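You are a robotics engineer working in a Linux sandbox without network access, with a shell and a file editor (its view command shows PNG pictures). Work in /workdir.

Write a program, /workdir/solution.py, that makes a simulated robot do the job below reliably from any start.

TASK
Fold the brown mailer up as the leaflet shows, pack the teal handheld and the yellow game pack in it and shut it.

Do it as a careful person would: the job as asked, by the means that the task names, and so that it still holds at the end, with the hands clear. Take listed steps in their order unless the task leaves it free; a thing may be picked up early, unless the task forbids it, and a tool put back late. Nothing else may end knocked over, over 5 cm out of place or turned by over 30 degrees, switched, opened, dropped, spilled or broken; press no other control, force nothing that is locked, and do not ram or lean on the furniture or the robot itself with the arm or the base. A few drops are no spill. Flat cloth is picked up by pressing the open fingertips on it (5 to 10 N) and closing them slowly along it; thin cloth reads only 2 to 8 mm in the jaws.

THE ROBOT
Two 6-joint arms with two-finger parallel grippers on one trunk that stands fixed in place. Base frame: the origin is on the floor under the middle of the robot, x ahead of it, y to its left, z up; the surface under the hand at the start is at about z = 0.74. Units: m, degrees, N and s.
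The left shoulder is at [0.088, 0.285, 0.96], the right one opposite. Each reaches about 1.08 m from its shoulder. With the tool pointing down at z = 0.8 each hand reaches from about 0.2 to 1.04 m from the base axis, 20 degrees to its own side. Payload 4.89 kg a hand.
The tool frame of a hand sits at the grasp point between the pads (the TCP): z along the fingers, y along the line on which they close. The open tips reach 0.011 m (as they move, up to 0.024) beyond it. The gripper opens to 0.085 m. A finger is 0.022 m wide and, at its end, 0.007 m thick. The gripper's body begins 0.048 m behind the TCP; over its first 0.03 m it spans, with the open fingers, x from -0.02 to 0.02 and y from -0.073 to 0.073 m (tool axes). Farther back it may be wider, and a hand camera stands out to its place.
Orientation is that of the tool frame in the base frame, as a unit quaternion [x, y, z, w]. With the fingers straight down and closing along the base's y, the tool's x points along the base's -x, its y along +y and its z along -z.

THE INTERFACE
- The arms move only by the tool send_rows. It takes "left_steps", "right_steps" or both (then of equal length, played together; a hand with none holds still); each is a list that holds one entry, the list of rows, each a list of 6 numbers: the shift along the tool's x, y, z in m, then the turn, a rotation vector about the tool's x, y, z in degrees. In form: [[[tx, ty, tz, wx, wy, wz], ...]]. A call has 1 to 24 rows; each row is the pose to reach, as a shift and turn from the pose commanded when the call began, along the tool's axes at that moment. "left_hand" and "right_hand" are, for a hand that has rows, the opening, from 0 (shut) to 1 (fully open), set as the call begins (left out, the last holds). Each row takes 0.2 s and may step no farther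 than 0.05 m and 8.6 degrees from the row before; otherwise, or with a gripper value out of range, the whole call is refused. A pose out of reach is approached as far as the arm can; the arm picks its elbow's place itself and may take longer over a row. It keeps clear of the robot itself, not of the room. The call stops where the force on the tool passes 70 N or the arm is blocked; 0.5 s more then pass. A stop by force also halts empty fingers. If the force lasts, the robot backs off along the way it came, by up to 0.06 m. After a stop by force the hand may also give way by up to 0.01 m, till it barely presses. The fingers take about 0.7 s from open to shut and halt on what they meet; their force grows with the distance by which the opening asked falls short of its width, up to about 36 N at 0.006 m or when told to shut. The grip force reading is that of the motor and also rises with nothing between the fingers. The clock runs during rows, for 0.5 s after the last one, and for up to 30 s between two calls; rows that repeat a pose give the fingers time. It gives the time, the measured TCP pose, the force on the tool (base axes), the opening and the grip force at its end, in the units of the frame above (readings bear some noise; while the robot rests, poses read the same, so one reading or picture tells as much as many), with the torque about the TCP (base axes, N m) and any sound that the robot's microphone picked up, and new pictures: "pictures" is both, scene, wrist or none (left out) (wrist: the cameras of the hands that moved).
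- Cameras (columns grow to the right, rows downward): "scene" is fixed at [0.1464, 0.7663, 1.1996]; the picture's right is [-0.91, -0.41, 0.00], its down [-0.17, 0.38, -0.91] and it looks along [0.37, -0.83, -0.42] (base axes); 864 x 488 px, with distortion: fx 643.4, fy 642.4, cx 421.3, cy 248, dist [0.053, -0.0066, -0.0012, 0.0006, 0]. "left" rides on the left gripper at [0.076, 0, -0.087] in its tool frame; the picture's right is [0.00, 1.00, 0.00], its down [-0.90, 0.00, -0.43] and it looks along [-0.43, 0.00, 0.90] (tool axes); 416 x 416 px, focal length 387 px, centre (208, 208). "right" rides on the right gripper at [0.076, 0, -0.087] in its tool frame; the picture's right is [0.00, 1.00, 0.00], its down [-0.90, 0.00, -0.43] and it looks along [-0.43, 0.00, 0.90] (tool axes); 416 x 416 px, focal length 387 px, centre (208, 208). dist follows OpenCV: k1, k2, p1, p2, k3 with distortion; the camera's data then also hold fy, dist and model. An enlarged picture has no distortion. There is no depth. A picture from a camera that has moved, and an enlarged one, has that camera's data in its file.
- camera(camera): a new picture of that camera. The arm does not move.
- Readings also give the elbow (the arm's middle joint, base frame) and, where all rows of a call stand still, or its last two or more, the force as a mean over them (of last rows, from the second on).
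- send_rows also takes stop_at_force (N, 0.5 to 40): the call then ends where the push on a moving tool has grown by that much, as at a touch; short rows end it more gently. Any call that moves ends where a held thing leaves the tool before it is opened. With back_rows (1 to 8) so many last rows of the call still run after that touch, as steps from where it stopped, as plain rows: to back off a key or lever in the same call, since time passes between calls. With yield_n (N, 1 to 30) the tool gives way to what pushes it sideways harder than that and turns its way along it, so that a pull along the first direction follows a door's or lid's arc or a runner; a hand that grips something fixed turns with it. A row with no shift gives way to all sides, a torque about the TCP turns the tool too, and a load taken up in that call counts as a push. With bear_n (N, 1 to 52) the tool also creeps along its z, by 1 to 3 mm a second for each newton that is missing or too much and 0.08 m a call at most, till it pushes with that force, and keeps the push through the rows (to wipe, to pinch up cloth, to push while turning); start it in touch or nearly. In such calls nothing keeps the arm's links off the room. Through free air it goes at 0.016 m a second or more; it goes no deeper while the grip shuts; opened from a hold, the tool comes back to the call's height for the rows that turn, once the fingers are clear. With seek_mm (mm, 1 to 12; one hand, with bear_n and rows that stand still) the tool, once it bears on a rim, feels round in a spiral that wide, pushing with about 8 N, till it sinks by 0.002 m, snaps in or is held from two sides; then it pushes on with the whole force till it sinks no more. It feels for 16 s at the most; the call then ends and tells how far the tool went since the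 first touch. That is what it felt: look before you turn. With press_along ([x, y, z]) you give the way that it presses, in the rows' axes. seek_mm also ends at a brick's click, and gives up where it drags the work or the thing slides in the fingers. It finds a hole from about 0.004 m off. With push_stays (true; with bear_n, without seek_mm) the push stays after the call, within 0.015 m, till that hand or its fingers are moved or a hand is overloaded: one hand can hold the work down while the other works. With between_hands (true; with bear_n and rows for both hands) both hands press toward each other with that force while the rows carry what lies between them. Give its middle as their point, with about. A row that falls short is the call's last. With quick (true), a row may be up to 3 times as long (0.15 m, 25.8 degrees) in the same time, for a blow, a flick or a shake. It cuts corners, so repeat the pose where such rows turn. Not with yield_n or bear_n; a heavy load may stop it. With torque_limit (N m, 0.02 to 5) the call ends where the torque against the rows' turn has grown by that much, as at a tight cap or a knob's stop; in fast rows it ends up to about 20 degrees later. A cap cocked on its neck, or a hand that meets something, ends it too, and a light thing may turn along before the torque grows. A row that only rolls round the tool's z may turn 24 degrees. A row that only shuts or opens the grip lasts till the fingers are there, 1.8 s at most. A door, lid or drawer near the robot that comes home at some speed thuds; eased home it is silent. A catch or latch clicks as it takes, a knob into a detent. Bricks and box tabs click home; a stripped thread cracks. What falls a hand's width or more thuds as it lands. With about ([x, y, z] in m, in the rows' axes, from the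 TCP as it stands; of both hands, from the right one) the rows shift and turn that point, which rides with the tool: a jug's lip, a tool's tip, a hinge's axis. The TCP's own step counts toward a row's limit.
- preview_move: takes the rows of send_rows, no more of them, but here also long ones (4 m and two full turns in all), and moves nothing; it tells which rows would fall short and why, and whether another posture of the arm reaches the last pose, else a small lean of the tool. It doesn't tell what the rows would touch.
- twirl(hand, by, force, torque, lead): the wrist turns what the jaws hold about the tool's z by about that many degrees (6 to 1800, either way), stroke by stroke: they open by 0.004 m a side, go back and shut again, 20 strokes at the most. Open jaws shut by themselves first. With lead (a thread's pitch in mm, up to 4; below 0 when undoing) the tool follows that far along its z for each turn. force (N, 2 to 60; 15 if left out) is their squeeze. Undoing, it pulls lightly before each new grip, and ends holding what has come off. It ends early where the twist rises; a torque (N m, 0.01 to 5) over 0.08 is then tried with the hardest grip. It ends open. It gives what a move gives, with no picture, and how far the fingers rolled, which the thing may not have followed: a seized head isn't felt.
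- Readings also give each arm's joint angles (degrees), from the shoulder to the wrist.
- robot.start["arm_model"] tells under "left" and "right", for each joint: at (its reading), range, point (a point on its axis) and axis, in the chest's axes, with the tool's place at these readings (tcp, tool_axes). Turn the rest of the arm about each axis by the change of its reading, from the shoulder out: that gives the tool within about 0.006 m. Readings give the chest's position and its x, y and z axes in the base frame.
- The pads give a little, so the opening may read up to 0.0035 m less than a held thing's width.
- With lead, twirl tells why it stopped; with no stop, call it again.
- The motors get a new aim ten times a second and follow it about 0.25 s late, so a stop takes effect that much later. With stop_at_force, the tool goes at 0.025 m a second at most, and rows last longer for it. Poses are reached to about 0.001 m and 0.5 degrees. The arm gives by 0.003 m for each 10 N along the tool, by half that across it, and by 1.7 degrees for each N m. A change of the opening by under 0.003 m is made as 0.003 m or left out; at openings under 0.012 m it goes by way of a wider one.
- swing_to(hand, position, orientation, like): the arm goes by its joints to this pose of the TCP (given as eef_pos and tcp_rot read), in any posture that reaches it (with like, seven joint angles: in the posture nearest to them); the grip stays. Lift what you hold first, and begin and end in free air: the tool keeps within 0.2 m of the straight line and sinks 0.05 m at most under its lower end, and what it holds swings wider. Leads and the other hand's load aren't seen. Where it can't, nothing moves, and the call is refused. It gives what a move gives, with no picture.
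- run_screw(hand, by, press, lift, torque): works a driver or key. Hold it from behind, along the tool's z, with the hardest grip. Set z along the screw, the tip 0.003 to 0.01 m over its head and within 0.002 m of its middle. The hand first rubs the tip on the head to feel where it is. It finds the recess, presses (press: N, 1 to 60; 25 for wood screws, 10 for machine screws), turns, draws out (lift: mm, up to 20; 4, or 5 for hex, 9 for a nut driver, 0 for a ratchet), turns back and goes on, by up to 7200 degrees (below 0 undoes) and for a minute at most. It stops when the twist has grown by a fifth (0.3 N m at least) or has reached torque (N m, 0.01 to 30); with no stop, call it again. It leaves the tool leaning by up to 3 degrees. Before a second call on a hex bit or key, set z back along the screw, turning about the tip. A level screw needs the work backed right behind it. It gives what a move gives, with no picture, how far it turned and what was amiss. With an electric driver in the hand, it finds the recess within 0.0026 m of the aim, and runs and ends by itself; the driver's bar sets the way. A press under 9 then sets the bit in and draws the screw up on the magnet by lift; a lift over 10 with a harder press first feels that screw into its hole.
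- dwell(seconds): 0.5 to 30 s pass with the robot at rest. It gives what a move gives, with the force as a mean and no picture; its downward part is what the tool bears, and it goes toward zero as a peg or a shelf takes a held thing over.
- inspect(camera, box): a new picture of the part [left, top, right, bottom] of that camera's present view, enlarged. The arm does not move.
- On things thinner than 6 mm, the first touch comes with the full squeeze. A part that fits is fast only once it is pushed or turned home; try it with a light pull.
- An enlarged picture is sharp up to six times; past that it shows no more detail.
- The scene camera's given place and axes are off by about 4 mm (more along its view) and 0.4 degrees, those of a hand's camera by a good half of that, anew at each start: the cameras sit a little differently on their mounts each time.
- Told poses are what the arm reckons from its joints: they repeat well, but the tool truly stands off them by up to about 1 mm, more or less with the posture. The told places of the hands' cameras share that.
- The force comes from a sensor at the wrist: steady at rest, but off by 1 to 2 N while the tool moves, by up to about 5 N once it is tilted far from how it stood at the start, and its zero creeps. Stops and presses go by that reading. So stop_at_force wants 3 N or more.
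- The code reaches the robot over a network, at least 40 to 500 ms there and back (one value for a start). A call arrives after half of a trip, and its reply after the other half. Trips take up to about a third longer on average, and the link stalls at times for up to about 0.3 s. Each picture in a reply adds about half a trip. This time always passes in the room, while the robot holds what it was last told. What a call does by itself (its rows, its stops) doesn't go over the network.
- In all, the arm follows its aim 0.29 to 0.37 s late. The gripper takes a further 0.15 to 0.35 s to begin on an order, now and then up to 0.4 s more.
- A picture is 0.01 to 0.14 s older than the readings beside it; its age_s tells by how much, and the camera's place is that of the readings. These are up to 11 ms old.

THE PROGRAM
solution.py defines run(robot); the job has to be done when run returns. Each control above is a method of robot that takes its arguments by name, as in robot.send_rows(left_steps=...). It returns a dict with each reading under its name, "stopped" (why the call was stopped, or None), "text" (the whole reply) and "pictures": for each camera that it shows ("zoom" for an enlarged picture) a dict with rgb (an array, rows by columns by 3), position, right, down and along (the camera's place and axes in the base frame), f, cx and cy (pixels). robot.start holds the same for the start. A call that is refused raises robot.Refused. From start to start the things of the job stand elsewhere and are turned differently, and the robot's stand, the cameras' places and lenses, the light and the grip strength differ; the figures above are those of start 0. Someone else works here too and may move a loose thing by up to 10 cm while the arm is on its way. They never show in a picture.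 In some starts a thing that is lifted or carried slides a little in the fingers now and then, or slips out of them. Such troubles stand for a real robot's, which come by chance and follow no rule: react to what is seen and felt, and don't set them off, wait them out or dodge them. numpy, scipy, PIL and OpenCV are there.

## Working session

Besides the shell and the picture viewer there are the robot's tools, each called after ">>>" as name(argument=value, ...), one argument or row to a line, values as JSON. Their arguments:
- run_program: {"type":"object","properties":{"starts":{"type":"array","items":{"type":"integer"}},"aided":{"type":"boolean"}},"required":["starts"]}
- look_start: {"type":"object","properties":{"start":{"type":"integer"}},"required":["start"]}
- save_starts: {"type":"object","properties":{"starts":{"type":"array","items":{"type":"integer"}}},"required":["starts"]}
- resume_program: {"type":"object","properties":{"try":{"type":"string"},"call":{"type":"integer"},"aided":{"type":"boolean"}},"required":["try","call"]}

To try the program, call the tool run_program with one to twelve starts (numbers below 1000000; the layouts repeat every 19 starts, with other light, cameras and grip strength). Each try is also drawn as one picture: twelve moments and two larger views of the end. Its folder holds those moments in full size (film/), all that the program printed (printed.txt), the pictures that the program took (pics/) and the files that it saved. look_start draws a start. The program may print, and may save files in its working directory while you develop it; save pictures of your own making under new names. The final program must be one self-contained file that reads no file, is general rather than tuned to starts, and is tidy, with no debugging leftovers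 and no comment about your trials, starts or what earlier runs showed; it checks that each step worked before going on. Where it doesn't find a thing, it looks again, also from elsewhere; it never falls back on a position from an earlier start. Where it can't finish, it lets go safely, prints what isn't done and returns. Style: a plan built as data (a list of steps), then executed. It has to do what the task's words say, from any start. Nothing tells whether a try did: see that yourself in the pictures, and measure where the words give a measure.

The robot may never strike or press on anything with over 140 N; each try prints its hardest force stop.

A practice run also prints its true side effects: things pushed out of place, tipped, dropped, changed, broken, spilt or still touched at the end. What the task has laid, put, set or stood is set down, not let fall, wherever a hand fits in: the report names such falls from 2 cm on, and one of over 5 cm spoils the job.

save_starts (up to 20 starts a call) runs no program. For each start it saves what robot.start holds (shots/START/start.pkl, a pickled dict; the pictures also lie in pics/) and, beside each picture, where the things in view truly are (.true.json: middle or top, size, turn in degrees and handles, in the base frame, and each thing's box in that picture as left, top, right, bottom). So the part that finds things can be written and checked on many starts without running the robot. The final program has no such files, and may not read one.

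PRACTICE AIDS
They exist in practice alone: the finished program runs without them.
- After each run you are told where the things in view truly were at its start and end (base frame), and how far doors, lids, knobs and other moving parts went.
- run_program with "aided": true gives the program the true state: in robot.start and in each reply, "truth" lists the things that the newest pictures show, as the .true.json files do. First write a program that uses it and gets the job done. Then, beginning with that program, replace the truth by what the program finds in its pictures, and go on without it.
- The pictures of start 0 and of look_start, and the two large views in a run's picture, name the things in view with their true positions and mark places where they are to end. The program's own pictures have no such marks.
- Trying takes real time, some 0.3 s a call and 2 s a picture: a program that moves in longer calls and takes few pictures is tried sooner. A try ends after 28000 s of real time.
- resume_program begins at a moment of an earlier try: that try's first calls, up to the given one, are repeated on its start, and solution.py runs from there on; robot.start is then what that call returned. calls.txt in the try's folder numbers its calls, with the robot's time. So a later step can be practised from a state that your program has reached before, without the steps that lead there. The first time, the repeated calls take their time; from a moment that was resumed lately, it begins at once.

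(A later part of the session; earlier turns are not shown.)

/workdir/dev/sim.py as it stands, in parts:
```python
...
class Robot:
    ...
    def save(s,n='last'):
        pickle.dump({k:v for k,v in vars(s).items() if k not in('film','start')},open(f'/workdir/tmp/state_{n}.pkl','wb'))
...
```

```bash
cd /workdir; ls runs/047_start4; cat dev/mont.py; python3 - <<'P'
from PIL import Image
import glob
fs=sorted(glob.glob('/workdir/runs/047_start4/pics/*_scene.png'))
print([f[-13:] for f in fs])
ims=[Image.open(f).crop((330,170,630,400)).resize((600,460),Image.LANCZOS) for f in fs[3:12]]
W=Image.new('RGB',(1800,1380))
for i,m in enumerate(ims): W.paste(m,(i%3*600,i//3*460))
W.save('/workdir/tmp/v.png')
P
```

```text
calls.txt
film
film.png
log.txt
pics
printed.txt
shots.pkl
solution.py
states.pkl
import sys
from PIL import Image, ImageDraw
out=sys.argv[1]; cols=int(sys.argv[2]); w=int(sys.argv[3]); fs=sys.argv[4:]
ims=[Image.open(f).convert('RGB') for f in fs]
ims=[i.resize((w,int(i.size[1]*w/i.size[0])),Image.LANCZOS) for i in ims]
h=max(i.size[1] for i in ims)
W=Image.new('RGB',(w*cols,h*((len(ims)+cols-1)//cols)))
for j,i in enumerate(ims):
    ImageDraw.Draw(i).text((3,3),fs[j].split('/')[-1],fill=(255,0,0))
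    W.paste(i,((j%cols)*w,(j//cols)*h))
W.save(out)
['156_scene.png', '158_scene.png', '160_scene.png', '162_scene.png', '164_scene.png', '166_scene.png', '168_scene.png', '170_scene.png', '172_scene.png', '174_scene.png', '176_scene.png', '178_scene.png', '180_scene.png', '182_scene.png', '184_scene.png', '186_scene.png', '188_scene.png', '190_scene.png', '192_scene.png', '194_scene.png', '196_scene.png', '198_scene.png']
```

View /workdir/tmp/v.png

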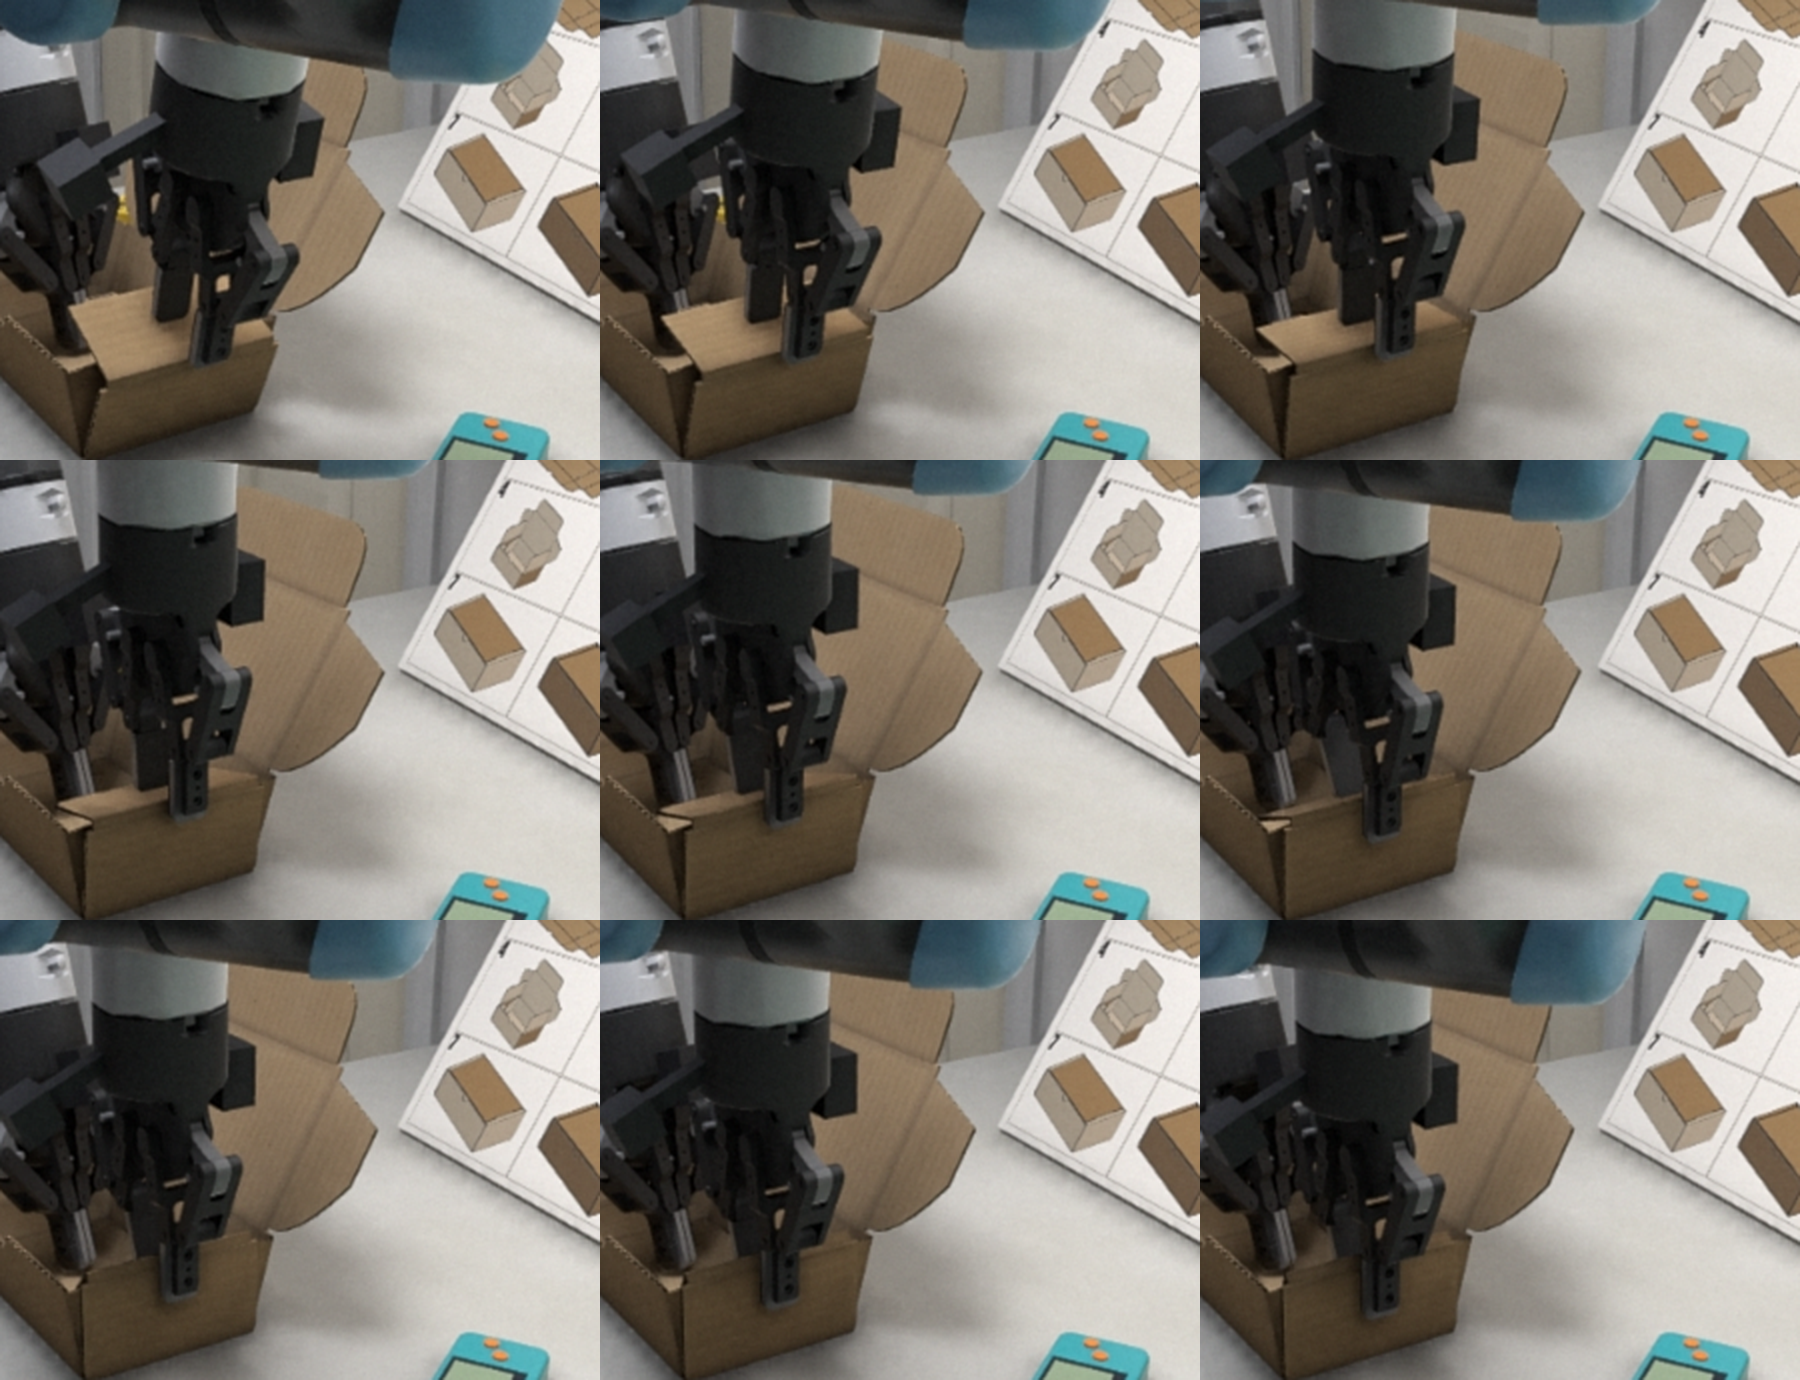

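```bash
cd /workdir; sed -n '/== fold the back wall up/,/== lift the right side/p' runs/046_start4/log.txt | cut -c1-170; cat runs/046_start4/printed.txt | cut -c1-200
```

```text
== fold the back wall up
  #63 130s l 1 tip [-22.3  44.2   5.3] F [0.9 2.  9.2] g0.0 other 1
  #64 132s l 5 tip [ 57.7  27.  112. ] F [ 0.4 -0.   0.1] g0.0 other 0
  #65 133s l 4 tip [ 74.4 -69.9 114.1] F [ 0.2  0.1 -0.5] g0.0 other 0
  look 15 r x1 moved 0.4 err (1.1 0.2 -0.2) lid=13/15 flap=7/9 front=25/25 back=47/46
  #67 136s l 7 tip [  0.2 -42.7   9.2] F [ 0.8 -0.5 -0.3] g0.0 other 1
  #68 138s l 6 tip [  0.4 -42.3   5.7] F [ 4.1 -3.2 39.6] g0.0 other 0
  look 16 r x1 moved 0.4 err (1.4 0.3 -0.2) lid=13/15 flap=8/9 front=24/25 back=47/46
  #70 141s r 14 tip [201.  165.4  71. ] F [ 3.9  0.9 -0.8] g0.0 other 40
  #71 144s r 11 tip [  0.3 115.9  43.1] F [ 3.7  1.4 -0.7] g0.0 other 39
  #72 148s r 13 tip [-0.3 24.8 32.3] F [ 4.8 15.9 11.2] g0.0 other 40
  #73 154s r 0 tip [-0.5 23.4 30.9] F [ 5.4 13.7  9.2] g0.0 other 40
  #74 159s r 19 tip [229.3  60.5 149.7] F [ 0.1 -0.5  0.4] g0.0 other 41
  #75 161s r 8 tip [ 397.5  -64.4 1036.3] F [-1.   0.7  0. ] g84.7 other 40
  look 17 r x1 moved 1.0 err (0.6 0.1 -0.1) lid=-13/-15 flap=9/9 front=25/24 back=77/79 lbe=-0/-1 rbe=0/-1
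==>  @500,51,-90 
== fold the front wall up
  #77 162s l 1 tip [  0.1 -42.7   5.9] F [ 0.1 -1.7  9.7] g0.0 other -0
  #78 164s l 5 tip [ 74.6 -70.9 114.4] F [ 0.2 -0.8 -0.6] g0.0 other 0
  #79 165s l 3 tip [ 57.4  -4.9 117.5] F [ 0.9 -1.3  0. ] g0.0 other 0
  look 18 r x1 moved 0.5 err (0.8 0.2 -0.2) lid=-13/-15 flap=8/9 front=25/24 back=78/79
  #81 168s l 7 tip [-15.2  17.9   8.4] F [ 0.8 -0.4  0.6] g0.0 other 0
  #82 169s l 6 tip [-15.1  18.    4.1] F [ 1.7 -6.5 40. ] g0.0 other 0
  look 19 r x1 moved 0.4 err (0.7 0.0 -0.2) lid=-13/-15 flap=8/9 front=25/24 back=77/79
  #84 172s r 8 tip [  20.6 -138.6   79.9] F [-0.6 -1.2  0.5] g0.0 other 40
  #85 176s r 18 tip [ 22.1 -20.1  30.1] F [ -0.2 -16.8  11.4] g0.0 other 39
  #86 183s r 0 tip [ 21.9 -17.7  27.6] F [-1.  -9.2  5.7] g0.0 other 40
  #87 186s r 11 tip [ 119.6 -120.3  159.9] F [-0.7 -1.8 -0.4] g0.0 other 40
  #88 188s r 8 tip [ 396.5  -65.2 1037.3] F [-1.   0.7  0.2] g84.7 other 40
  look 20 r x1 moved 1.3 err (0.9 0.1 -0.2) lid=-13/-15 flap=8/9 front=86/88 back=78/79 lfe=-14/-20 rfe=-19/-20
==>  @501,51,-90 
== fold the right back ear in
  #90 189s l 1 tip [-15.1  18.8   4.8] F [-1.7  0.5 11. ] g0.0 other -0
  #91 191s l 5 tip [ 57.6  -4.4 114.9] F [ 0.5 -1.1 -0.6] g0.0 other -1
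  #92 194s l 11 tip [ 64.4 -17.9 122.4] F [ 0.4 -0.2 -0.2] g0.0 other -1
  look 21 r x1 moved 0.2 err (0.9 -0.0 -0.2) lid=-14/-15 flap=9/9 front=82/88 back=78/79
  #94 196s l 7 tip [ 4.5 -0.7  8.6] F [-0.  -0.2  0.4] g0.0 other -0
  #95 198s l 6 tip [ 4.5 -0.5  5.7] F [ 3.  -8.9 39.8] g0.0 other -0
  look 22 r x1 moved 0.3 err (0.7 0.2 -0.2) lid=-14/-15 flap=9/9 front=80/88 back=78/79
  #97 201s r 10 tip [190.3  40.  109.9] F [-0.9 -2.1  0.7] g0.0 other 40
  #98 206s r 19 tip [66.9 31.9 23.7] F [ 0.5 -3.   1.3] g0.0 other 40
  #99 210s r 0 tip [67.  32.  23.8] F [ 0.2 -3.   1.6] g0.0 other 40
  #100 212s r 9 tip [169.9   9.8 109.2] F [ 0.2 -2.4  0.2] g0.0 other 40
  #101 215s r 10 tip [ 397.3  -64.1 1036.6] F [-0.8  0.2 -0.4] g85.3 other 40
  look 23 r x1 moved 0.9 err (1.4 1.1 -0.3) lid=-14/-15 flap=8/9 front=79/88 back=72/73 rbe=87/85
==>  @501,51,-90 
== fold the right front ear in
  #103 218s r 10 tip [190.1 -40.3 109.8] F [ 0.5 -1.8 -0.7] g0.0 other 40
  #104 223s r 19 tip [ 66.8 -31.8  24.1] F [ 2.1 -1.1 -0.8] g0.0 other 40
  #105 227s r 0 tip [ 66.8 -31.7  24.3] F [ 1.5 -1.  -0.7] g0.0 other 40
  #106 230s r 9 tip [169.9  -9.8 109.9] F [ 1.1 -1.6 -0.6] g0.0 other 39
  #107 233s r 10 tip [ 398.4  -64.9 1036.2] F [-0.8  0.1  0.5] g85.3 other 40
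  look 24 r x1 moved 0.5 err (0.1 1.0 -0.2) lid=-13/-15 flap=7/9 front=74/81 back=71/73 rfe=87/87
==>  @501,51,-90 
== lift the right side's edge
#13 18s find the blank and the thing  @491,90,264 (0.6 0.3 -0.1)  h(0.4 0.4 1.9) g(1.0 0.4 0.2)
#27 49s lift the lid's edge  @491,90,264 (0.8 0.4 -0.2) lid=10/10 
#35 72s raise the back wall  @491,90,264 (1.3 0.3 -0.2) back=36/35 lid=13/14 
#49 104s bring the mailer square befo  @499,51,-90 (0.8 0.4 0.5) back=47/46 
#62 129s lift the front wall  @500,51,-90 (1.4 0.3 -0.2) front=24/25 
#76 161s fold the back wall up  @500,51,-90 (0.6 0.1 -0.1) back=77/79 lid=-13/-15 
#89 188s fold the front wall up  @501,51,-90 (0.9 0.1 -0.2) front=86/88 
#102 215s fold the right back ear in  @501,51,-90 (1.4 1.1 -0.3) rbe=87/85 
#108 233s fold the right front ear in  @501,51,-90 (0.1 1.0 -0.2) rfe=87/87 
#123 257s lift the right side's edge  @501,51,-90 (0.4 0.9 -0.1) ri=25/26 
#145 330s roll the right side wall in  FAILED @503,49,-90 (0.7 0.7 -0.2) ro=52/52 rr=53/46 ri=60/69 front=73/84 back=78/79 
Trying to roll the right side wall in and lock it: the crease 'right outer' rests at only 52 degrees
#161 358s roll the right side wall in  FAILED @503,49,-90 (-0.2 0.8 -0.2) ro=52/75 rr=53/43 ri=60/72 front=74/85 back=78/90 
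Trying to roll the right side wall in and lock it: stopped in row 3 (right hand): the force on the tool passed its limit at 77 N (the readings are from after the stop); the commanded pose is now the m
#193 444s roll the right side wall in  FAILED @505,48,-91 (0.8 0.6 0.1) ro=51/51 rr=51/45 ri=66/72 front=79/88 back=80/80 
Trying to roll the right side wall in and lock it: the crease 'right outer' rests at only 51 degrees
#208 470s roll the right side wall in  FAILED @505,48,-91 (1.0 0.6 0.1) ro=51/68 rr=51/67 ri=66/47 front=78/88 back=80/87 
Trying to roll the right side wall in and lock it: stopped in row 2 (right hand): the force on the tool passed its limit at 75 N (the readings are from after the stop); the commanded pose is now the m
Not done: roll the right side wall in and lock it; fold the left back ear in; fold the left front ear in; lift the left side's edge; roll the left side wall in and lock it; fold the lid's left wing in
```

```bash
cd /workdir; cat dev/sim.py | head -330
```

```text
"""Rough local stand-in for the robot: floating compliant grippers + creased blank + arm capsules (clearance only)."""
import sys,pickle,copy,numpy as np,mujoco,cv2
from scipy.spatial.transform import Rotation as Rot
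sys.path.insert(0,'/workdir/dev'); from layouts import truth
H=('left','right'); TH=2.7
def mir(p,su,sv=1): return [(su*a,sv*b) for a,b in p]
def rect(a,b,c,d): return [(a,c),(b,c),(b,d),(a,d)]
EAR=[(92.7,59.3),(140.5,59.3),(144,63),(144,97),(119,111),(92.7,113.5)]
WING=[(84.7,118),(100,122),(120,141),(134.3,163),(134.3,199.5),(84.7,217.5)]
FLAP=[(80.7,224.9),(80.7,256),(75,271),(60,277.5)]; FLAP+=mir(FLAP,-1)[::-1]
PAN={'base':(None,(0,0),None,rect(-95.9,95.9,-56.4,56.4),0),
 'front wall':('base',(0,-56.4),(-1,0),rect(-92.5,92.5,-115.2,-56.4),185),'back wall':('base',(0,56.4),(1,0),rect(-92.5,92.5,56.4,115.4),185),
 'lid':('back wall',(0,115.4),(1,0),rect(-84.5,84.5,115.4,224.9),170),'tuck flap':('lid',(0,224.9),(1,0),FLAP,161)}
for n,s in (('right',1),('left',-1)):
    PAN[n+' front ear']=('front wall',(s*92.5,0),(0,-s),mir(EAR,s,-1),54); PAN[n+' back ear']=('back wall',(s*92.5,0),(0,-s),mir(EAR,s),54)
    PAN[n+' lid wing']=('lid',(s*84.5,0),(0,-s),mir(WING,s),100)
    PAN[n+' outer wall']=('base',(s*95.9,0),(0,-s),mir(rect(95.9,154.8,-58,58),s),116)
    PAN[n+' wall top']=(n+' outer wall',(s*154.8,0),(0,-s),mir(rect(154.8,161.7,-53.8,53.8),s),122)
    PAN[n+' inner wall']=(n+' wall top',(s*161.7,0),(0,-s),mir([(161.7,-53.6),(218.3,-50.6),(218.3,50.6),(161.7,53.6)],s),108)
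f=lambda a:' '.join('%.5f'%x for x in np.ravel(a))
def panel(n):
    par,hp,ax,poly,w=PAN[n]; s=''
    if par: s=f'<body name="{n}" gravcomp=".76"><joint name="{n}" pos="{f(np.r_[hp,0]/1e3)}" axis="{f(np.r_[ax,0])}" armature="1e-4" damping="{w*2e-5}" frictionloss="{w*1e-4}"/>'
    s+=f'<geom name="{n}" type="mesh" mesh="{n}" density="800" friction="0.62" solref="0.006 1" solimp="0.95 0.99 0.001" rgba=".8 .62 .42 1"/>'
    return s+''.join(panel(c) for c in PAN if PAN[c][0]==n)+('</body>' if par else '')
def hand(h):
    k=h[0].upper(); g=lambda n,a,c='.25 .25 .25':f'<geom name="{k}:{n}" {a} rgba="{c} 1" class="h{k}"/>'
    s=f'<body name="{h}" gravcomp="1">'+''.join(f'<joint name="{h}{i}" type="slide" axis="{f(np.eye(3)[i])}" stiffness="{(6000,6000,3400)[i]}" damping="200"/>' for i in range(3))
    s+=f'<joint name="{h}r" type="ball" stiffness="40" damping="1.6" armature="0.01" pos="0 0 0"/><inertial pos="0 0 0" mass="2" diaginertia=".01 .01 .01"/><body pos="0 0 -0.1384" gravcomp="1">'
    s+=g('body','type="cylinder" size=".039 .028" pos="0 0 .024"')+g('palm','type="box" size=".02 .037 .014" pos="0 0 .067"')
    s+=g('cam','type="box" size=".014 .014 .012" pos=".081 0 .041" euler="0 -25.4 0"')+g('stalk','type="capsule" size=".006" fromto=".03 0 .02 .08 0 .04"')+g('block','type="box" size=".01 .016 .023" pos="-.047 0 .05"')
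    for j,q in enumerate(('1 0 0 0','0 0 0 1')):
        n=f'{h}{j}'
        s+=f'<body quat="{q}" gravcomp="1"><body pos="0 .0306 .0549" gravcomp="1"><joint name="{n}d" axis="1 0 0" range="0 47" armature=".005" damping=".1"/>'+g(f'driver{j}','type="capsule" size=".008" fromto="0 0 0 0 .0315 -.0061"')
        s+=f'<body name="{n}c" pos="0 .0315 -.0061" gravcomp="1"><joint axis="1 0 0" range="-90 0" armature=".001" stiffness="8" damping=".05"/>'+g(f'coupler{j}','type="box" size=".011 .0055 .03" pos="0 .003 .025" euler="-7 0 0"')+'</body></body>'
        s+=f'<body pos="0 .0132 .0609" gravcomp="1"><joint axis="1 0 0" range="-17 47" armature=".001" stiffness=".05" springref="150" damping=".00125"/>'+g(f'link{j}','type="box" size=".0195 .005 .033" pos="0 .0185 .022" euler="-40 0 0"')
        s+=f'<body name="{n}f" pos="0 .055 .0375" gravcomp="1"><joint axis="1 0 0" range="-50 50" armature=".001" pos="0 -.018 .0065"/>'+g(f'back{j}','type="mesh" mesh="fol"')
        s+=g(f'pad{j}','type="box" size=".011 .0033 .01875" pos="0 -.0222 .03227" friction=".8" priority="1"','.9 .3 .3')+'</body></body></body>'
    return s+'</body></body>'
CAPS=[('shoulder',.062),('upper',.052),('elbow',.056),('fore',.042),('w1',.043),('w2',.043),('w3',.041)]
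def model(T,xs):
    m=T['brown mailer']; q=lambda y:f(Rot.from_euler('z',y,degrees=True).as_quat()[[3,0,1,2]])
    x='<mujoco><option timestep="0.002" cone="elliptic" impratio="40" integrator="implicitfast"/><default><joint solreflimit=".005 1" solimplimit=".95 .99 .001"/>'
    x+='<default class="hL"><geom contype="2" conaffinity="5" solref=".004 1" solimp=".95 .99 .001" friction=".5"/></default><default class="hR"><geom contype="4" conaffinity="3" solref=".004 1" solimp=".95 .99 .001" friction=".5"/></default></default><asset>'
    for n,p in PAN.items(): x+=f'<mesh name="{n}" vertex="{f([[a/1e3,b/1e3,z*TH/2e3] for a,b in p[3] for z in (-1,1)])}"/>'
    x+=f'<mesh name="fol" vertex="{f([[a,b,c] for a in (-.0105,.0105) for b,c in ((-.019,.0455),(-.0135,.0455),(-.011,.02),(.005,0),(0,-.005),(-.022,.002),(-.023,.01))])}"/></asset><worldbody>'
    x+='<geom name="table" type="box" size=".5 .8 .02" pos=".68 -.42 .72" friction=".6" rgba=".8 .8 .8 1" solref=".004 1"/><geom name="platform" type="box" size=".2 .55 .1" pos="-.03 0 .7" rgba=".2 .2 .3 1"/>'
    x+=f'<geom name="shelf" type="box" size=".15 .8 .02" pos="{xs+.15} -.42 1.268" rgba=".6 .6 .5 1"/>'
    l=T['mailer leaflet']; x+=f'<body pos="{f(l["centre"])}" quat="{q(l["yaw"])}"><geom name="leaflet" type="box" size=".21 .003 .162" euler="-35 0 0" rgba="1 1 1 1"/></body>'
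    x+=f'<body name="base" gravcomp=".76" pos="{f(m["centre"][:2])} .74136" quat="{q(m["yaw"])}"><freejoint name="base"/>'+panel('base')+'</body>'
    for n,ms,c,sz in (('teal handheld',.12,'.1 .6 .65',(.06,.026,.009)),('yellow game pack',.03,'.9 .8 .1',(.026,.021,.0085))):
        x+=f'<body name="{n}" pos="{f(T[n]["centre"])}" quat="{q(T[n]["yaw"])}"><freejoint/><geom name="{n}" type="box" size="{f(sz)}" mass="{ms}" friction=".4" rgba="{c} 1"/></body>'
    for h in H:
        x+=hand(h)+''.join(f'<body name="{h}{n}" mocap="true"><geom name="{h[0].upper()}:{n}" type="capsule" size="{r} .05" contype="0" conaffinity="0" rgba=".5 .65 .85 1"/></body>' for n,r in CAPS)
    x+='</worldbody><equality>'
    for h in H: x+=''.join(f'<connect anchor="0 0 0" body1="{h}{j}f" body2="{h}{j}c" solimp=".95 .99 .001" solref=".005 1"/>' for j in (0,1))+f'<joint joint1="{h}0d" joint2="{h}1d" solimp=".95 .99 .001" solref=".005 1"/>'
    x+='</equality><actuator>'+''.join(f'<position joint="{h}0d" kp="70" kv="3" forcerange="-4 4"/>' for h in H)+'</actuator></mujoco>'
    m=mujoco.MjModel.from_xml_string(x)
    m.opt.noslip_iterations=2
    return m
def P(p,R): T=np.eye(4); T[:3,3]=p; T[:3,:3]=R; return T
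class Arm:
    def __init__(s,a):
        k=[0,1,3,4,5,6]; s.at=np.radians(np.array(a['at'])[k]); s.rng=np.radians(np.array(a['range'])[k]); s.p=np.array(a['point'])[k]+[0,0,.96]; s.a=np.array(a['axis'])[k]; s.a/=np.linalg.norm(s.a,axis=1)[:,None]
        s.T=P(np.array(a['tcp'])+[0,0,.96],Rot.from_matrix(np.array(a['tool_axes']).T).as_matrix()); s.q=s.at.copy()
    def fk(s,q):
        R=np.eye(3); t=np.zeros(3); ps=[]; ax=[]; Rs=Rot.from_rotvec(s.a*(q-s.at)[:,None]).as_matrix()
        for i in range(6):
            ps.append(R@s.p[i]+t); ax.append(R@s.a[i]); t=R@(s.p[i]-Rs[i]@s.p[i])+t; R=R@Rs[i]
        return P(t,R)@s.T,np.array(ps),np.array(ax)
    def ik(s,G):
        s.q=getattr(s,'good',s.q).copy()
        for _ in range(30):
            T,ps,ax=s.fk(s.q); e=np.r_[G[:3,3]-T[:3,3],Rot.from_matrix(G[:3,:3]@T[:3,:3].T).as_rotvec()*.2]
            if np.linalg.norm(e)<2e-4: break
            J=np.vstack([np.cross(ax,T[:3,3]-ps).T,ax.T*.2]); s.q=np.clip(s.q+np.clip(J.T@np.linalg.solve(J@J.T+2e-4*np.eye(6),e),-.2,.2),*s.rng.T)
        if np.linalg.norm(e)<2e-3 and s.q[2]>.25: s.good=s.q.copy()
        u=lambda v:v/np.linalg.norm(v); z=T[:3,2]; wc=T[:3,3]-z*.242; side=u(ax[1]*(ax[1]@(ps[1]-ps[0]))); w=u(ps[4]-ps[3]); w2=u(wc-ps[4]); e2=ps[2]+side*.131
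        s.caps=[(ps[0],ps[1]+side*.02),(ps[1],e2),(e2+side*.02,ps[2]),(ps[2],ps[3]),(ps[3]-w*.01,ps[4]+w*.015),(ps[4]-w2*.015,wc),(wc-z*.015,wc+z*.065)]
        return np.linalg.norm(e)
class Robot:
    class Refused(Exception): pass
    def __init__(s,n,box=None):
        T=truth(n); st=pickle.load(open(f'/workdir/shots/{n}/start.pkl','rb')); b=T['brown mailer']
        e={0:(880,14,-83),2:(917,-31,-102),7:(846,-86,-86),10:(943,35,-85),11:(870,-101,-100),13:(792,46,-84)}.get(n,(0,0,0)); T.setdefault('mailer leaflet',dict(centre=[e[0]/1e3,e[1]/1e3,.873],yaw=e[2])); s.scene={k:v for k,v in st['pictures']['scene'].items() if k not in('dist','rgb')}
        xs=max(.64,b['centre'][0]+.26)
        if box: b['centre'][:2]=box[:2]; b['yaw']=box[2]
        s.m=m=model(T,xs); s.d=d=mujoco.MjData(m); s.arm={h:Arm(st['arm_model'][h]) for h in H}; s.t=0
        s.cmd={h:P(st[h+'_eef_pos'],Rot.from_quat(st[h+'_tcp_rot']).as_matrix()) for h in H}; s.aim=copy.deepcopy(s.cmd); s.off={h:np.zeros(3) for h in H}; s.bear={h:None for h in H}; s.grip={h:0. for h in H}
        s.adr={h:m.joint(h+'0').qposadr[0] for h in H}; s.rest={n:0. for n in PAN if n!='base'}; s.lock=set(); s.J={n:(m.joint(n).id,m.joint(n).qposadr[0]) for n in s.rest}
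        for h in H: s.put(h,s.cmd[h]); d.qpos[s.adr[h]:s.adr[h]+7]=m.qpos_spring[s.adr[h]:s.adr[h]+7]
        s.names=[m.geom(i).name for i in range(m.ngeom)]; L=[i for i,n in enumerate(s.names) if n[:2]=='L:']; R=[i for i,n in enumerate(s.names) if n[:2]=='R:']; gid=lambda n:m.geom(n).id
        tipg=lambda i:s.names[i][2:5] in('pad','bac'); armg=lambda i:s.names[i][2:] in dict(CAPS)
        pr=[(a,b) for a in L for b in R]+[(a,gid(n)) for a in L+R for n in ('leaflet','platform','shelf') if s.names[a][2:] not in('shoulder','upper')]+[(a,gid(n)) for a in L+R if not tipg(a) for n in ['table','teal handheld','yellow game pack']+list(PAN)]
        pr+=[(a,b) for S in(L,R) for a in S if s.names[a][2:] in('cam','block','body','coupler0','coupler1') for b in S if s.names[b][2:] in('fore','upper','shoulder')]
        s.pairs=np.array(pr); s.near={}; s.touch={}; s.peak={h:0 for h in H}; mujoco.mj_forward(m,d); s.check(); s.start=s.read()
    def put(s,h,T): s.m.qpos_spring[s.adr[h]:s.adr[h]+7]=np.r_[T[:3,3]+s.off[h],Rot.from_matrix(T[:3,:3]).as_quat()[[3,0,1,2]]]
    def pose(s,h): b=s.d.body(h); return P(b.xpos,b.xmat.reshape(3,3))
    def raw(s,h): v=s.m.joint(h+'0').dofadr[0]; return s.d.qfrc_constraint[v:v+3].copy()
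    def force(s,h): return vars(s).setdefault('F',{k:np.zeros(3) for k in H})[h].copy()
    def ang(s,n): return np.degrees(s.d.qpos[s.J[n][1]])
    def tick(s):
        m,d=s.m,s.d
        for n,(j,a) in s.J.items():
            th=np.degrees(d.qpos[a]); r=s.rest[n]
            if n not in s.lock:
                if th-r>9: r=max(r,min((.39+.001*th)*th-2,th-9)); r+=max(0,min(.61,.4+.00145*th)*th-r)*.01/2.2
                elif r-th>12: r+=min(0,(.595*th+ (0.38*r if r>0 else 0))-r)*.01/.8
                s.rest[n]=r
            e=th-r; m.jnt_stiffness[j]=PAN[n][4]*1.1e-3/np.radians(10)*(30 if n in s.lock else 1); m.qpos_spring[a]=np.radians(th-(e if n in s.lock else 8.5*np.tanh(e/8.5)+.006*e))
        for h in H:
            ns=[h+' outer wall',h+' wall top',h+' inner wall']
            if ns[0] not in s.lock and sum(s.ang(n) for n in ns)>264 and s.ang(ns[0])>84:
                for n in ns: s.lock.add(n); s.rest[n]=90.
                s.click=True
            if s.bear[h]: dr,n=s.bear[h]; s.off[h]+=dr*np.clip((n+s.force(h)@dr)*.002,-.03,.03)*.01
            s.put(h,s.aim[h]); i=H.index(h); d.ctrl[i]+=np.clip(s.grip[h]-d.ctrl[i],-.012,.012); s.peak[h]=max(s.peak[h],np.linalg.norm(s.force(h)))
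        mujoco.mj_step(m,d,5); s.t+=.01
        for h in H: s.F[h]=s.force(h)*.88+.12*s.raw(h)
    def check(s):
        m,d=s.m,s.d
        for h in H:
            A=s.arm[h]; e=A.ik(s.pose(h))
            if A.q[2]<.45: s.near[(h,'ELBOW')]=min(s.near.get((h,'ELBOW'),99),np.degrees(A.q[2]))
            if e>.002: s.near[(h,'UNREACHED')]=min(s.near.get((h,'UNREACHED'),0),-e*1e3)
            for (n,r),(a,b) in zip(CAPS,A.caps):
                i=m.body(h+n).mocapid[0]; d.mocap_pos[i]=(a+b)/2; q=np.zeros(4); mujoco.mju_quatZ2Vec(q,b-a); d.mocap_quat[i]=q; g=m.geom(h[0].upper()+':'+n).id; m.geom_size[g,1]=np.linalg.norm(b-a)/2; m.geom_rbound[g]=m.geom_size[g,1]+r; m.geom_aabb[g,5]=m.geom_rbound[g]
        mujoco.mj_kinematics(m,d); a,b=s.pairs.T
        for i,j in s.pairs[np.linalg.norm(d.geom_xpos[a]-d.geom_xpos[b],axis=1)<m.geom_rbound[a]+m.geom_rbound[b]+.04]:
            x=mujoco.mj_geomDistance(m,d,i,j,.04,None)*1e3; k=(s.names[i],s.names[j])
            if x<(4 if k[1] in PAN else 35 if k[1][1]==':' else 14) and x!=0: s.near[k]=min(s.near.get(k,99),x)
        w=np.zeros(6)
        for c in range(d.ncon):
            k=sorted((s.names[d.contact[c].geom1],s.names[d.contact[c].geom2]))
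            if k[0][1]==':' and k[1]!='table': mujoco.mj_contactForce(m,d,c,w); k=(k[0].rstrip('01'),k[1]); s.touch[k]=max(s.touch.get(k,0),w[0])
    def read(s):
        r=dict(t=s.t,stopped=None,text='heard: click, click' if getattr(s,'click',0) else '',pictures={}); s.click=False
        for h in H:
            T=s.pose(h); r[h+'_eef_pos']=T[:3,3]; r[h+'_tcp_rot']=Rot.from_matrix(T[:3,:3]).as_quat(); r[h+'_ft_force']=s.force(h); k=h[0].upper()
            r[h+'_finger_gap']=np.linalg.norm(s.d.geom(k+':pad0').xpos-s.d.geom(k+':pad1').xpos)-.0066; r[h+'_grip_force']=0; q=np.degrees(s.arm[h].q); r[h+'_joint angles']=list(np.insert(q,2,0))
        def th(n,b): B=s.d.body(b); R=B.xmat.reshape(3,3); return dict(name=n,centre=[round(float(v),4) for v in B.xpos],yaw=round(float(np.degrees(np.arctan2(R[1,0],R[0,0]))),1),tilt=round(float(np.degrees(np.arccos(min(1,R[2,2])))),1))
        r['truth']=[th('brown mailer','base'),th('teal handheld','teal handheld'),th('yellow game pack','yellow game pack')]+[dict(name='brown mailer '+n,now=round(s.ang(n),1)) for n in s.rest]
        return r
    def camera(s,camera):
        r=s.read()
        if camera=='scene': c=dict(s.scene); W,Hh=864,488
        else:
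            T=s.pose(camera); R=T[:3,:3]; a=np.radians(25.4); W=Hh=416
            c=dict(position=T[:3,3]+R@[.076,0,-.087],right=R[:,1],down=R@[-np.cos(a),0,-np.sin(a)],along=R@[-np.sin(a),0,np.cos(a)],f=387.,cx=208.,cy=208.)
        x,y=np.meshgrid((np.arange(W)+.5-c['cx'])/c['f'],(np.arange(Hh)+.5-c['cy'])/c['f']); v=(c['along']+x[...,None]*c['right']+y[...,None]*c['down']).reshape(-1,3); v/=np.linalg.norm(v,axis=1)[:,None]
        s.m.geom_group[:]=0; s.m.geom_group[[i for i,n in enumerate(s.names) if n in('shelf',camera[0].upper()+':cam',camera[0].upper()+':stalk') or n[2:] in('shoulder','upper','elbow')]]=3
        gid=np.zeros(len(v),np.int32); dist=np.zeros(len(v)); a=(s.m,s.d,np.array(c['position'],float),v.ravel(),np.array([1,0,0,0,0,0],np.uint8),1,-1,gid,dist)
        try: mujoco.mj_multiRay(*a,len(v),5.)
        except TypeError: mujoco.mj_multiRay(*a,None,len(v),5.)
        col=s.m.geom_rgba[:,:3].copy(); col[[i for i,n in enumerate(s.names) if 'pad' in n]]=.1; im=col[gid]*.9; im[gid<0]=.5
        z=c['position'][2]+v[:,2]*dist; im[(gid==s.names.index('leaflet'))&(z<.746)]=.2
        c['rgb']=(im.reshape(Hh,W,3)*255).astype(np.uint8); r['pictures']={camera:c}; return r
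    def wait(s,t):
        for i in range(int(t*100)): s.tick()
        s.check()
    def dwell(s,seconds): s.wait(seconds); return s.read()
    def send_rows(s,bear_n=None,push_stays=False,press_along=(0,0,1),stop_at_force=None,**k):
        W={}
        for h in H:
            if h+'_steps' in k:
                s.cmd[h][:3,3]+=s.off[h]; s.aim[h]=s.cmd[h].copy(); s.off[h]=np.zeros(3); s.bear[h]=(s.cmd[h][:3,:3]@np.array(press_along,float),bear_n) if bear_n else None
                W[h]=np.vstack([np.zeros(6),k[h+'_steps'][0]]); dl=np.diff(W[h],axis=0); assert len(W[h])<26 and np.linalg.norm(dl[:,:3],axis=1).max()<.0501*(3 if k.get('quick') else 1)
            if h+'_hand' in k: g=k[h+'_hand']*.0854; s.grip[h]=float(np.arccos(np.clip((g/2-.0057)/.0575,-1,1))-np.arctan2(.044,.037))+(.06 if g==0 else 0)
        N=len(next(iter(W.values())))-1; K=max(20,int(max(np.linalg.norm(np.diff(w[:,:3],axis=0),axis=1).max() for w in W.values())/.025*100)) if stop_at_force else 20; f0={h:s.force(h) for h in W}; stop=None
        for i in range(N*K):
            for h,w in W.items():
                x=w[i//K]+(w[i//K+1]-w[i//K])*(i%K+1)/K; s.aim[h]=s.cmd[h]@P(x[:3],Rot.from_rotvec(x[3:],degrees=True).as_matrix())
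            s.tick()
            if i%20==19: s.check()
            if any(np.linalg.norm(s.force(h))>70 or (stop_at_force and np.linalg.norm(s.force(h)-f0[h])>stop_at_force) for h in W): stop='stopped by force'; break
        for h in W: s.cmd[h]=s.aim[h].copy()
        s.wait(.5+(.8 if bear_n else 0))
        if stop:
            for h in W: s.cmd[h]=s.pose(h); s.aim[h]=s.cmd[h].copy(); s.off[h]=np.zeros(3)
        for h in W:
            if not push_stays: s.bear[h]=None
        r=s.read(); r['stopped']=stop; s.wait(.1); return r
    def save(s,n='last'):
        pickle.dump({k:v for k,v in vars(s).items() if k not in('film','start')},open(f'/workdir/tmp/state_{n}.pkl','wb'))
    def load(s,n):
        vars(s).update(pickle.load(open(f'/workdir/tmp/state_{n}.pkl','rb'))); s.m.opt.noslip_iterations=2; mujoco.mj_forward(s.m,s.d); s.near={}; s.touch={}; s.start=s.read()
    def report(s):
        o={}
        for (a,b),v in s.near.items(): k=a.rstrip('01')+'~'+b.rstrip('01'); o[k]=min(o.get(k,99),v)
        if o: print('   near:',' '.join(f'{k}={v:.0f}' for k,v in sorted(o.items(),key=lambda x:x[1])[:10]))
        print('   touch:',' '.join(f'{a}>{"".join(w[0] for w in b.split())}={v:.0f}' for (a,b),v in s.touch.items()),'| peak',*['%.0f'%s.peak[h] for h in H]); s.near={}; s.touch={}; s.peak={h:0 for h in H}
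    def draw(s,az=-35,el=25,size=.42,at=(0,20,70),N=330):
        B=s.d.body('base'); R=B.xmat.reshape(3,3); yaw=np.arctan2(R[1,0],R[0,0]); Z=Rot.from_euler('z',yaw).as_matrix(); c=B.xpos+Z@np.array(at)/1e3
        V=Z@Rot.from_euler('xz',[-el,az],degrees=True).as_matrix(); eye=c-V[:,1]*1.0; u=(np.arange(N)/N-.5)*size
        v=(V[:,1]+u[None,:,None]*V[:,0]-u[:,None,None]*V[:,2]).reshape(-1,3); v/=np.linalg.norm(v,axis=1)[:,None]
        hide=[i for i,n in enumerate(s.names) if n[2:] in('shoulder','upper','elbow','fore') or n in('platform','shelf') or (n=='leaflet' and abs(az)>80)]; s.m.geom_group[:]=0; s.m.geom_group[hide]=3
        gid=np.zeros(N*N,np.int32); dist=np.zeros(N*N); a=(s.m,s.d,eye,v.ravel(),np.array([1,0,0,0,0,0],np.uint8),1,-1,gid,dist)
        try: mujoco.mj_multiRay(*a,N*N,5.)
        except TypeError: mujoco.mj_multiRay(*a,None,N*N,5.)
        p=(v*dist[:,None]).reshape(N,N,3); n=np.cross(np.gradient(p,axis=0),np.gradient(p,axis=1)); n/=np.linalg.norm(n,axis=2,keepdims=True)+1e-12
        G=gid.reshape(N,N); im=s.m.geom_rgba[G,:3]*(.55+.6*abs(n@(V@[.45,-.55,.7])))[...,None]; im[G<0]=1; im[(G!=np.roll(G,1,0))|(G!=np.roll(G,1,1))]*=.5
        return (np.clip(im,0,1)[:,:,::-1]*255).astype(np.uint8)
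    def snap(s,tag='',**k):
        im=np.ascontiguousarray(s.draw(**k)); cv2.putText(im,tag,(4,14),0,.45,(0,0,255)); s.__dict__.setdefault('film',[]).append(im)
        F=s.film+[im*0]*(-len(s.film)%min(4,len(s.film))); c=min(4,len(s.film)); cv2.imwrite('/workdir/tmp/sim.png',np.vstack([np.hstack(F[i:i+c]) for i in range(0,len(F),c)]))
if __name__=='__main__':
    r=Robot(int(sys.argv[1]) if sys.argv[1].isdigit() else 4,eval(sys.argv[3]) if len(sys.argv)>3 else None); sys.argv[1].isdigit() or r.load(sys.argv[1]); ns={}; exec(compile(open(sys.argv[2]).read(),sys.argv[2],'exec'),ns); ns['run'](r); r.save(); r.report(); print('t=%.0f'%r.t)
```

```bash
cd /workdir; sed -n '/== roll the right side wall/,$p' runs/046_start4/log.txt | cut -c1-200 | head -64
```

```text
== roll the right side wall in and lock it
  #124 260s r 9 tip [237.5   1.   90.7] F [ 0.3 -1.2  0. ] g0.0 other 40
  #125 261s r 4 tip [205.8   0.    6.2] F [ 1.  -1.6 -0.1] g0.0 other 39
  #126 264s r 9 tip [160.7   0.3  70.6] F [ 1.8  0.3 -0.1] g0.0 other 39
  #127 265s r 6 tip [112.5   0.5  69.7] F [ 0.9 -1.   1.9] g36.0 other 39
  #128 269s r 11 tip [85.4  0.7 53.6] F [-4.4 -5.9 23.5] g43.5 other 38
  #129 271s r 4 tip [88.   0.7 35.7] F [0.6 0.4 2.5] g46.7 other 39 stopped in row 4 (right hand): the held thing left the tool; the commanded pose is now the measured one
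  #130 272s r 3 tip [89.1  0.8 34.6] F [-0.4 -0.2  8.2] g46.4 other 38
  #131 274s r 3 tip [91.4  1.  26. ] F [-2.1  1.7  6.3] g49.6 other 39
  #132 275s r 2 tip [91.4  1.1 24.8] F [-0.5  0.5  5.1] g49.9 other 39 stopped in row 2 (right hand): the held thing left the tool; the commanded pose is now the measured one
  #133 276s r 2 tip [92.   1.  22.9] F [0.3 0.3 8.6] g51.6 other 39
  #134 279s r 7 tip [89.9 27.3 37.1] F [-3.4  2.8 20. ] g64.4 other 38
  #135 282s r 7 tip [90.5 27.3 34.5] F [-7.6  7.9 37.9] g71.9 other 38
  #136 285s r 13 tip [89.7 26.7 32.1] F [-7.5  8.9 50.9] g71.9 other 38
  #137 293s r 13 tip [90.5 25.3 26.5] F [-8.9  4.3 51. ] g67.3 other 38
  #138 301s r 13 tip [89.3 25.5 23.8] F [-13.7   2.9  44.9] g65.3 other 38
  #139 309s r 13 tip [89.1 25.3 21.1] F [-13.6   0.4  51.9] g60.0 other 40
  #140 317s r 13 tip [89.3 25.5 20.7] F [-12.   -0.7  50.6] g58.9 other 40
  #141 325s r 13 tip [89.7 25.1 21.2] F [-12.4  -0.4  53.5] g60.3 other 40
  #142 326s r 1 tip [90.3 24.5 27.4] F [-11.3  -6.9   2.5] g60.3 other 41
  #143 328s r 2 tip [92.8 29.2 93.6] F [-1.8 -3.9  3. ] g29.6 other 38
  #144 330s r 9 tip [ 397.3  -65.8 1018.5] F [-1.4  0.7  0.2] g85.3 other 38
  look 28 r x1 moved 2.8 err (0.7 0.7 -0.2) lid=-15/-15 flap=15/9 front=73/84 back=78/79 ro=52/52 rr=53/46 ri=60/69
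==> FAILED @503,49,-90 
  #146 332s r 2 tip [ 400.3  -67.4 1036.5] F [-1.6  0.8 -0.3] g85.3 other 38
  #147 333s l 1 tip [27.   1.8  6.1] F [-4.   2.9  9.6] g0.0 other 0
  #148 335s l 5 tip [ 87.3 -18.  124.4] F [-0.  -0.1  0. ] g0.0 other -0
  #149 337s l 6 tip [ 399.6  165.  1018.4] F [-0.2 -0.6 -0.1] g85.3 other 1
== roll the right side wall in and lock it
  #150 338s l 5 tip [ 87.  -18.3 142.6] F [ 0.3 -0.3  0.4] g0.0 other 0
  look 29 r x1 moved 0.7 err (1.3 0.7 -0.3) lid=-15/-15 flap=9/9 front=74/84 back=78/79
  #152 341s l 8 tip [27.7  0.2  9.4] F [-0.7 -0.7  0.7] g0.0 other 1
  #153 343s l 6 tip [27.6  0.1  5.7] F [ 1.2 -8.6 38.9] g0.0 other 0
  look 30 r x1 moved 0.6 err (0.8 0.8 -0.2) lid=-14/-15 flap=9/9 front=74/84 back=78/79
  #155 346s r 9 tip [238.5  -0.1  90.6] F [ 0.7 -1.7  0. ] g0.0 other 39
  #156 347s r 4 tip [205.4   0.8   5.5] F [ 1.  -1.1 -0.1] g0.0 other 38
  #157 350s r 9 tip [159.5   0.5  70.9] F [ 0.5 -1.5 -0.3] g0.0 other 38
  #158 352s r 6 tip [111.8   0.7  68.8] F [ 0.4 -1.7  0.3] g36.0 other 38
  #159 355s r 11 tip [85.7  1.2 59.6] F [-0.2 -6.5 38.5] g43.2 other 40
  #160 356s r 4 tip [79.7  1.9 56.1] F [-13.7  -9.9  56.6] g39.1 other 39
  #161 358s r 3 tip [78.8  2.3 57.4] F [-2.1 -5.5  9.3] g33.1 other 6 stopped in row 3 (right hand): the force on the tool passed its limit at 77 N (the readings are from after the stop); the commande
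==> FAILED @503,49,-90 
  #162 360s r 3 tip [79.2  2.3 61.6] F [ 1.4 -2.6  5.2] g54.5 other 6
  #163 362s r 4 tip [ 85.    2.4 126.8] F [ 0.1 -0.8 -0.6] g53.1 other 6
  #164 364s r 8 tip [ 398.9  -66.9 1032. ] F [-2.   0.8  0. ] g85.3 other 6
  #165 365s l 1 tip [27.4  2.1 16.2] F [-0.1 -0.2 -0.4] g0.0 other -0
  #166 367s l 5 tip [ 87.4 -16.4 137.7] F [-0.8 -0.4  0.1] g0.0 other 0
  #167 369s l 6 tip [ 399.3  166.3 1031.1] F [-0.1 -0.8 -0.8] g85.3 other -0
== roll the right side wall in and lock it
  #168 370s l 6 tip [ 87.3 -18.1 142.7] F [ 0.6 -0.3  0.2] g0.0 other 0
  look 31 r x1 moved 1.5 err (1.0 0.2 -0.3) lid=-15/-15 flap=10/9 front=78/85 back=80/81
  #170 373s l 8 tip [28.6 -0.1  8.7] F [-0.2 -0.7  0.3] g0.0 other 0
  #171 375s l 6 tip [28.7 -0.1  5.7] F [ 1.5 -9.  41.1] g0.0 other 0
  look 32 r x1 moved 0.8 err (0.6 0.3 -0.1) lid=-15/-15 flap=9/9 front=73/85 back=80/81
  #173 378s r 9 tip [237.6  -0.6  90.8] F [ 0.  -1.8  0.4] g0.0 other 42
  #174 379s r 4 tip [205.2   0.3   6. ] F [ 1.  -1.2 -0.2] g0.0 other 41
  #175 382s r 9 tip [160.1  -0.5  71.3] F [ 0.3 -1.3  0. ] g0.0 other 41
  #176 384s r 6 tip [112.1  -0.2  69.3] F [ 0.7 -0.8  0.2] g36.0 other 41
  #177 387s r 11 tip [85.8  0.3 60. ] F [ 0.2 -9.3 38.3] g42.9 other 40
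  #178 389s r 4 tip [80.5  1.5 56.1] F [-12.4  -9.2  54.9] g39.7 other 39
  #179 390s r 3 tip [90.9  1.3 41.8] F [-0.5 -0.6 14.7] g87.6 other 40
  #180 391s r 2 tip [90.2  1.5 40.9] F [-1.2 -1.6 19.2] g87.9 other 40
  #181 393s r 7 tip [88.3 18.7 48.9] F [-4.6 -5.9 30.5] g87.9 other 40
  #182 395s r 7 tip [89.3 20.9 46.7] F [-3.2  1.9 52.5] g87.9 other 40
```

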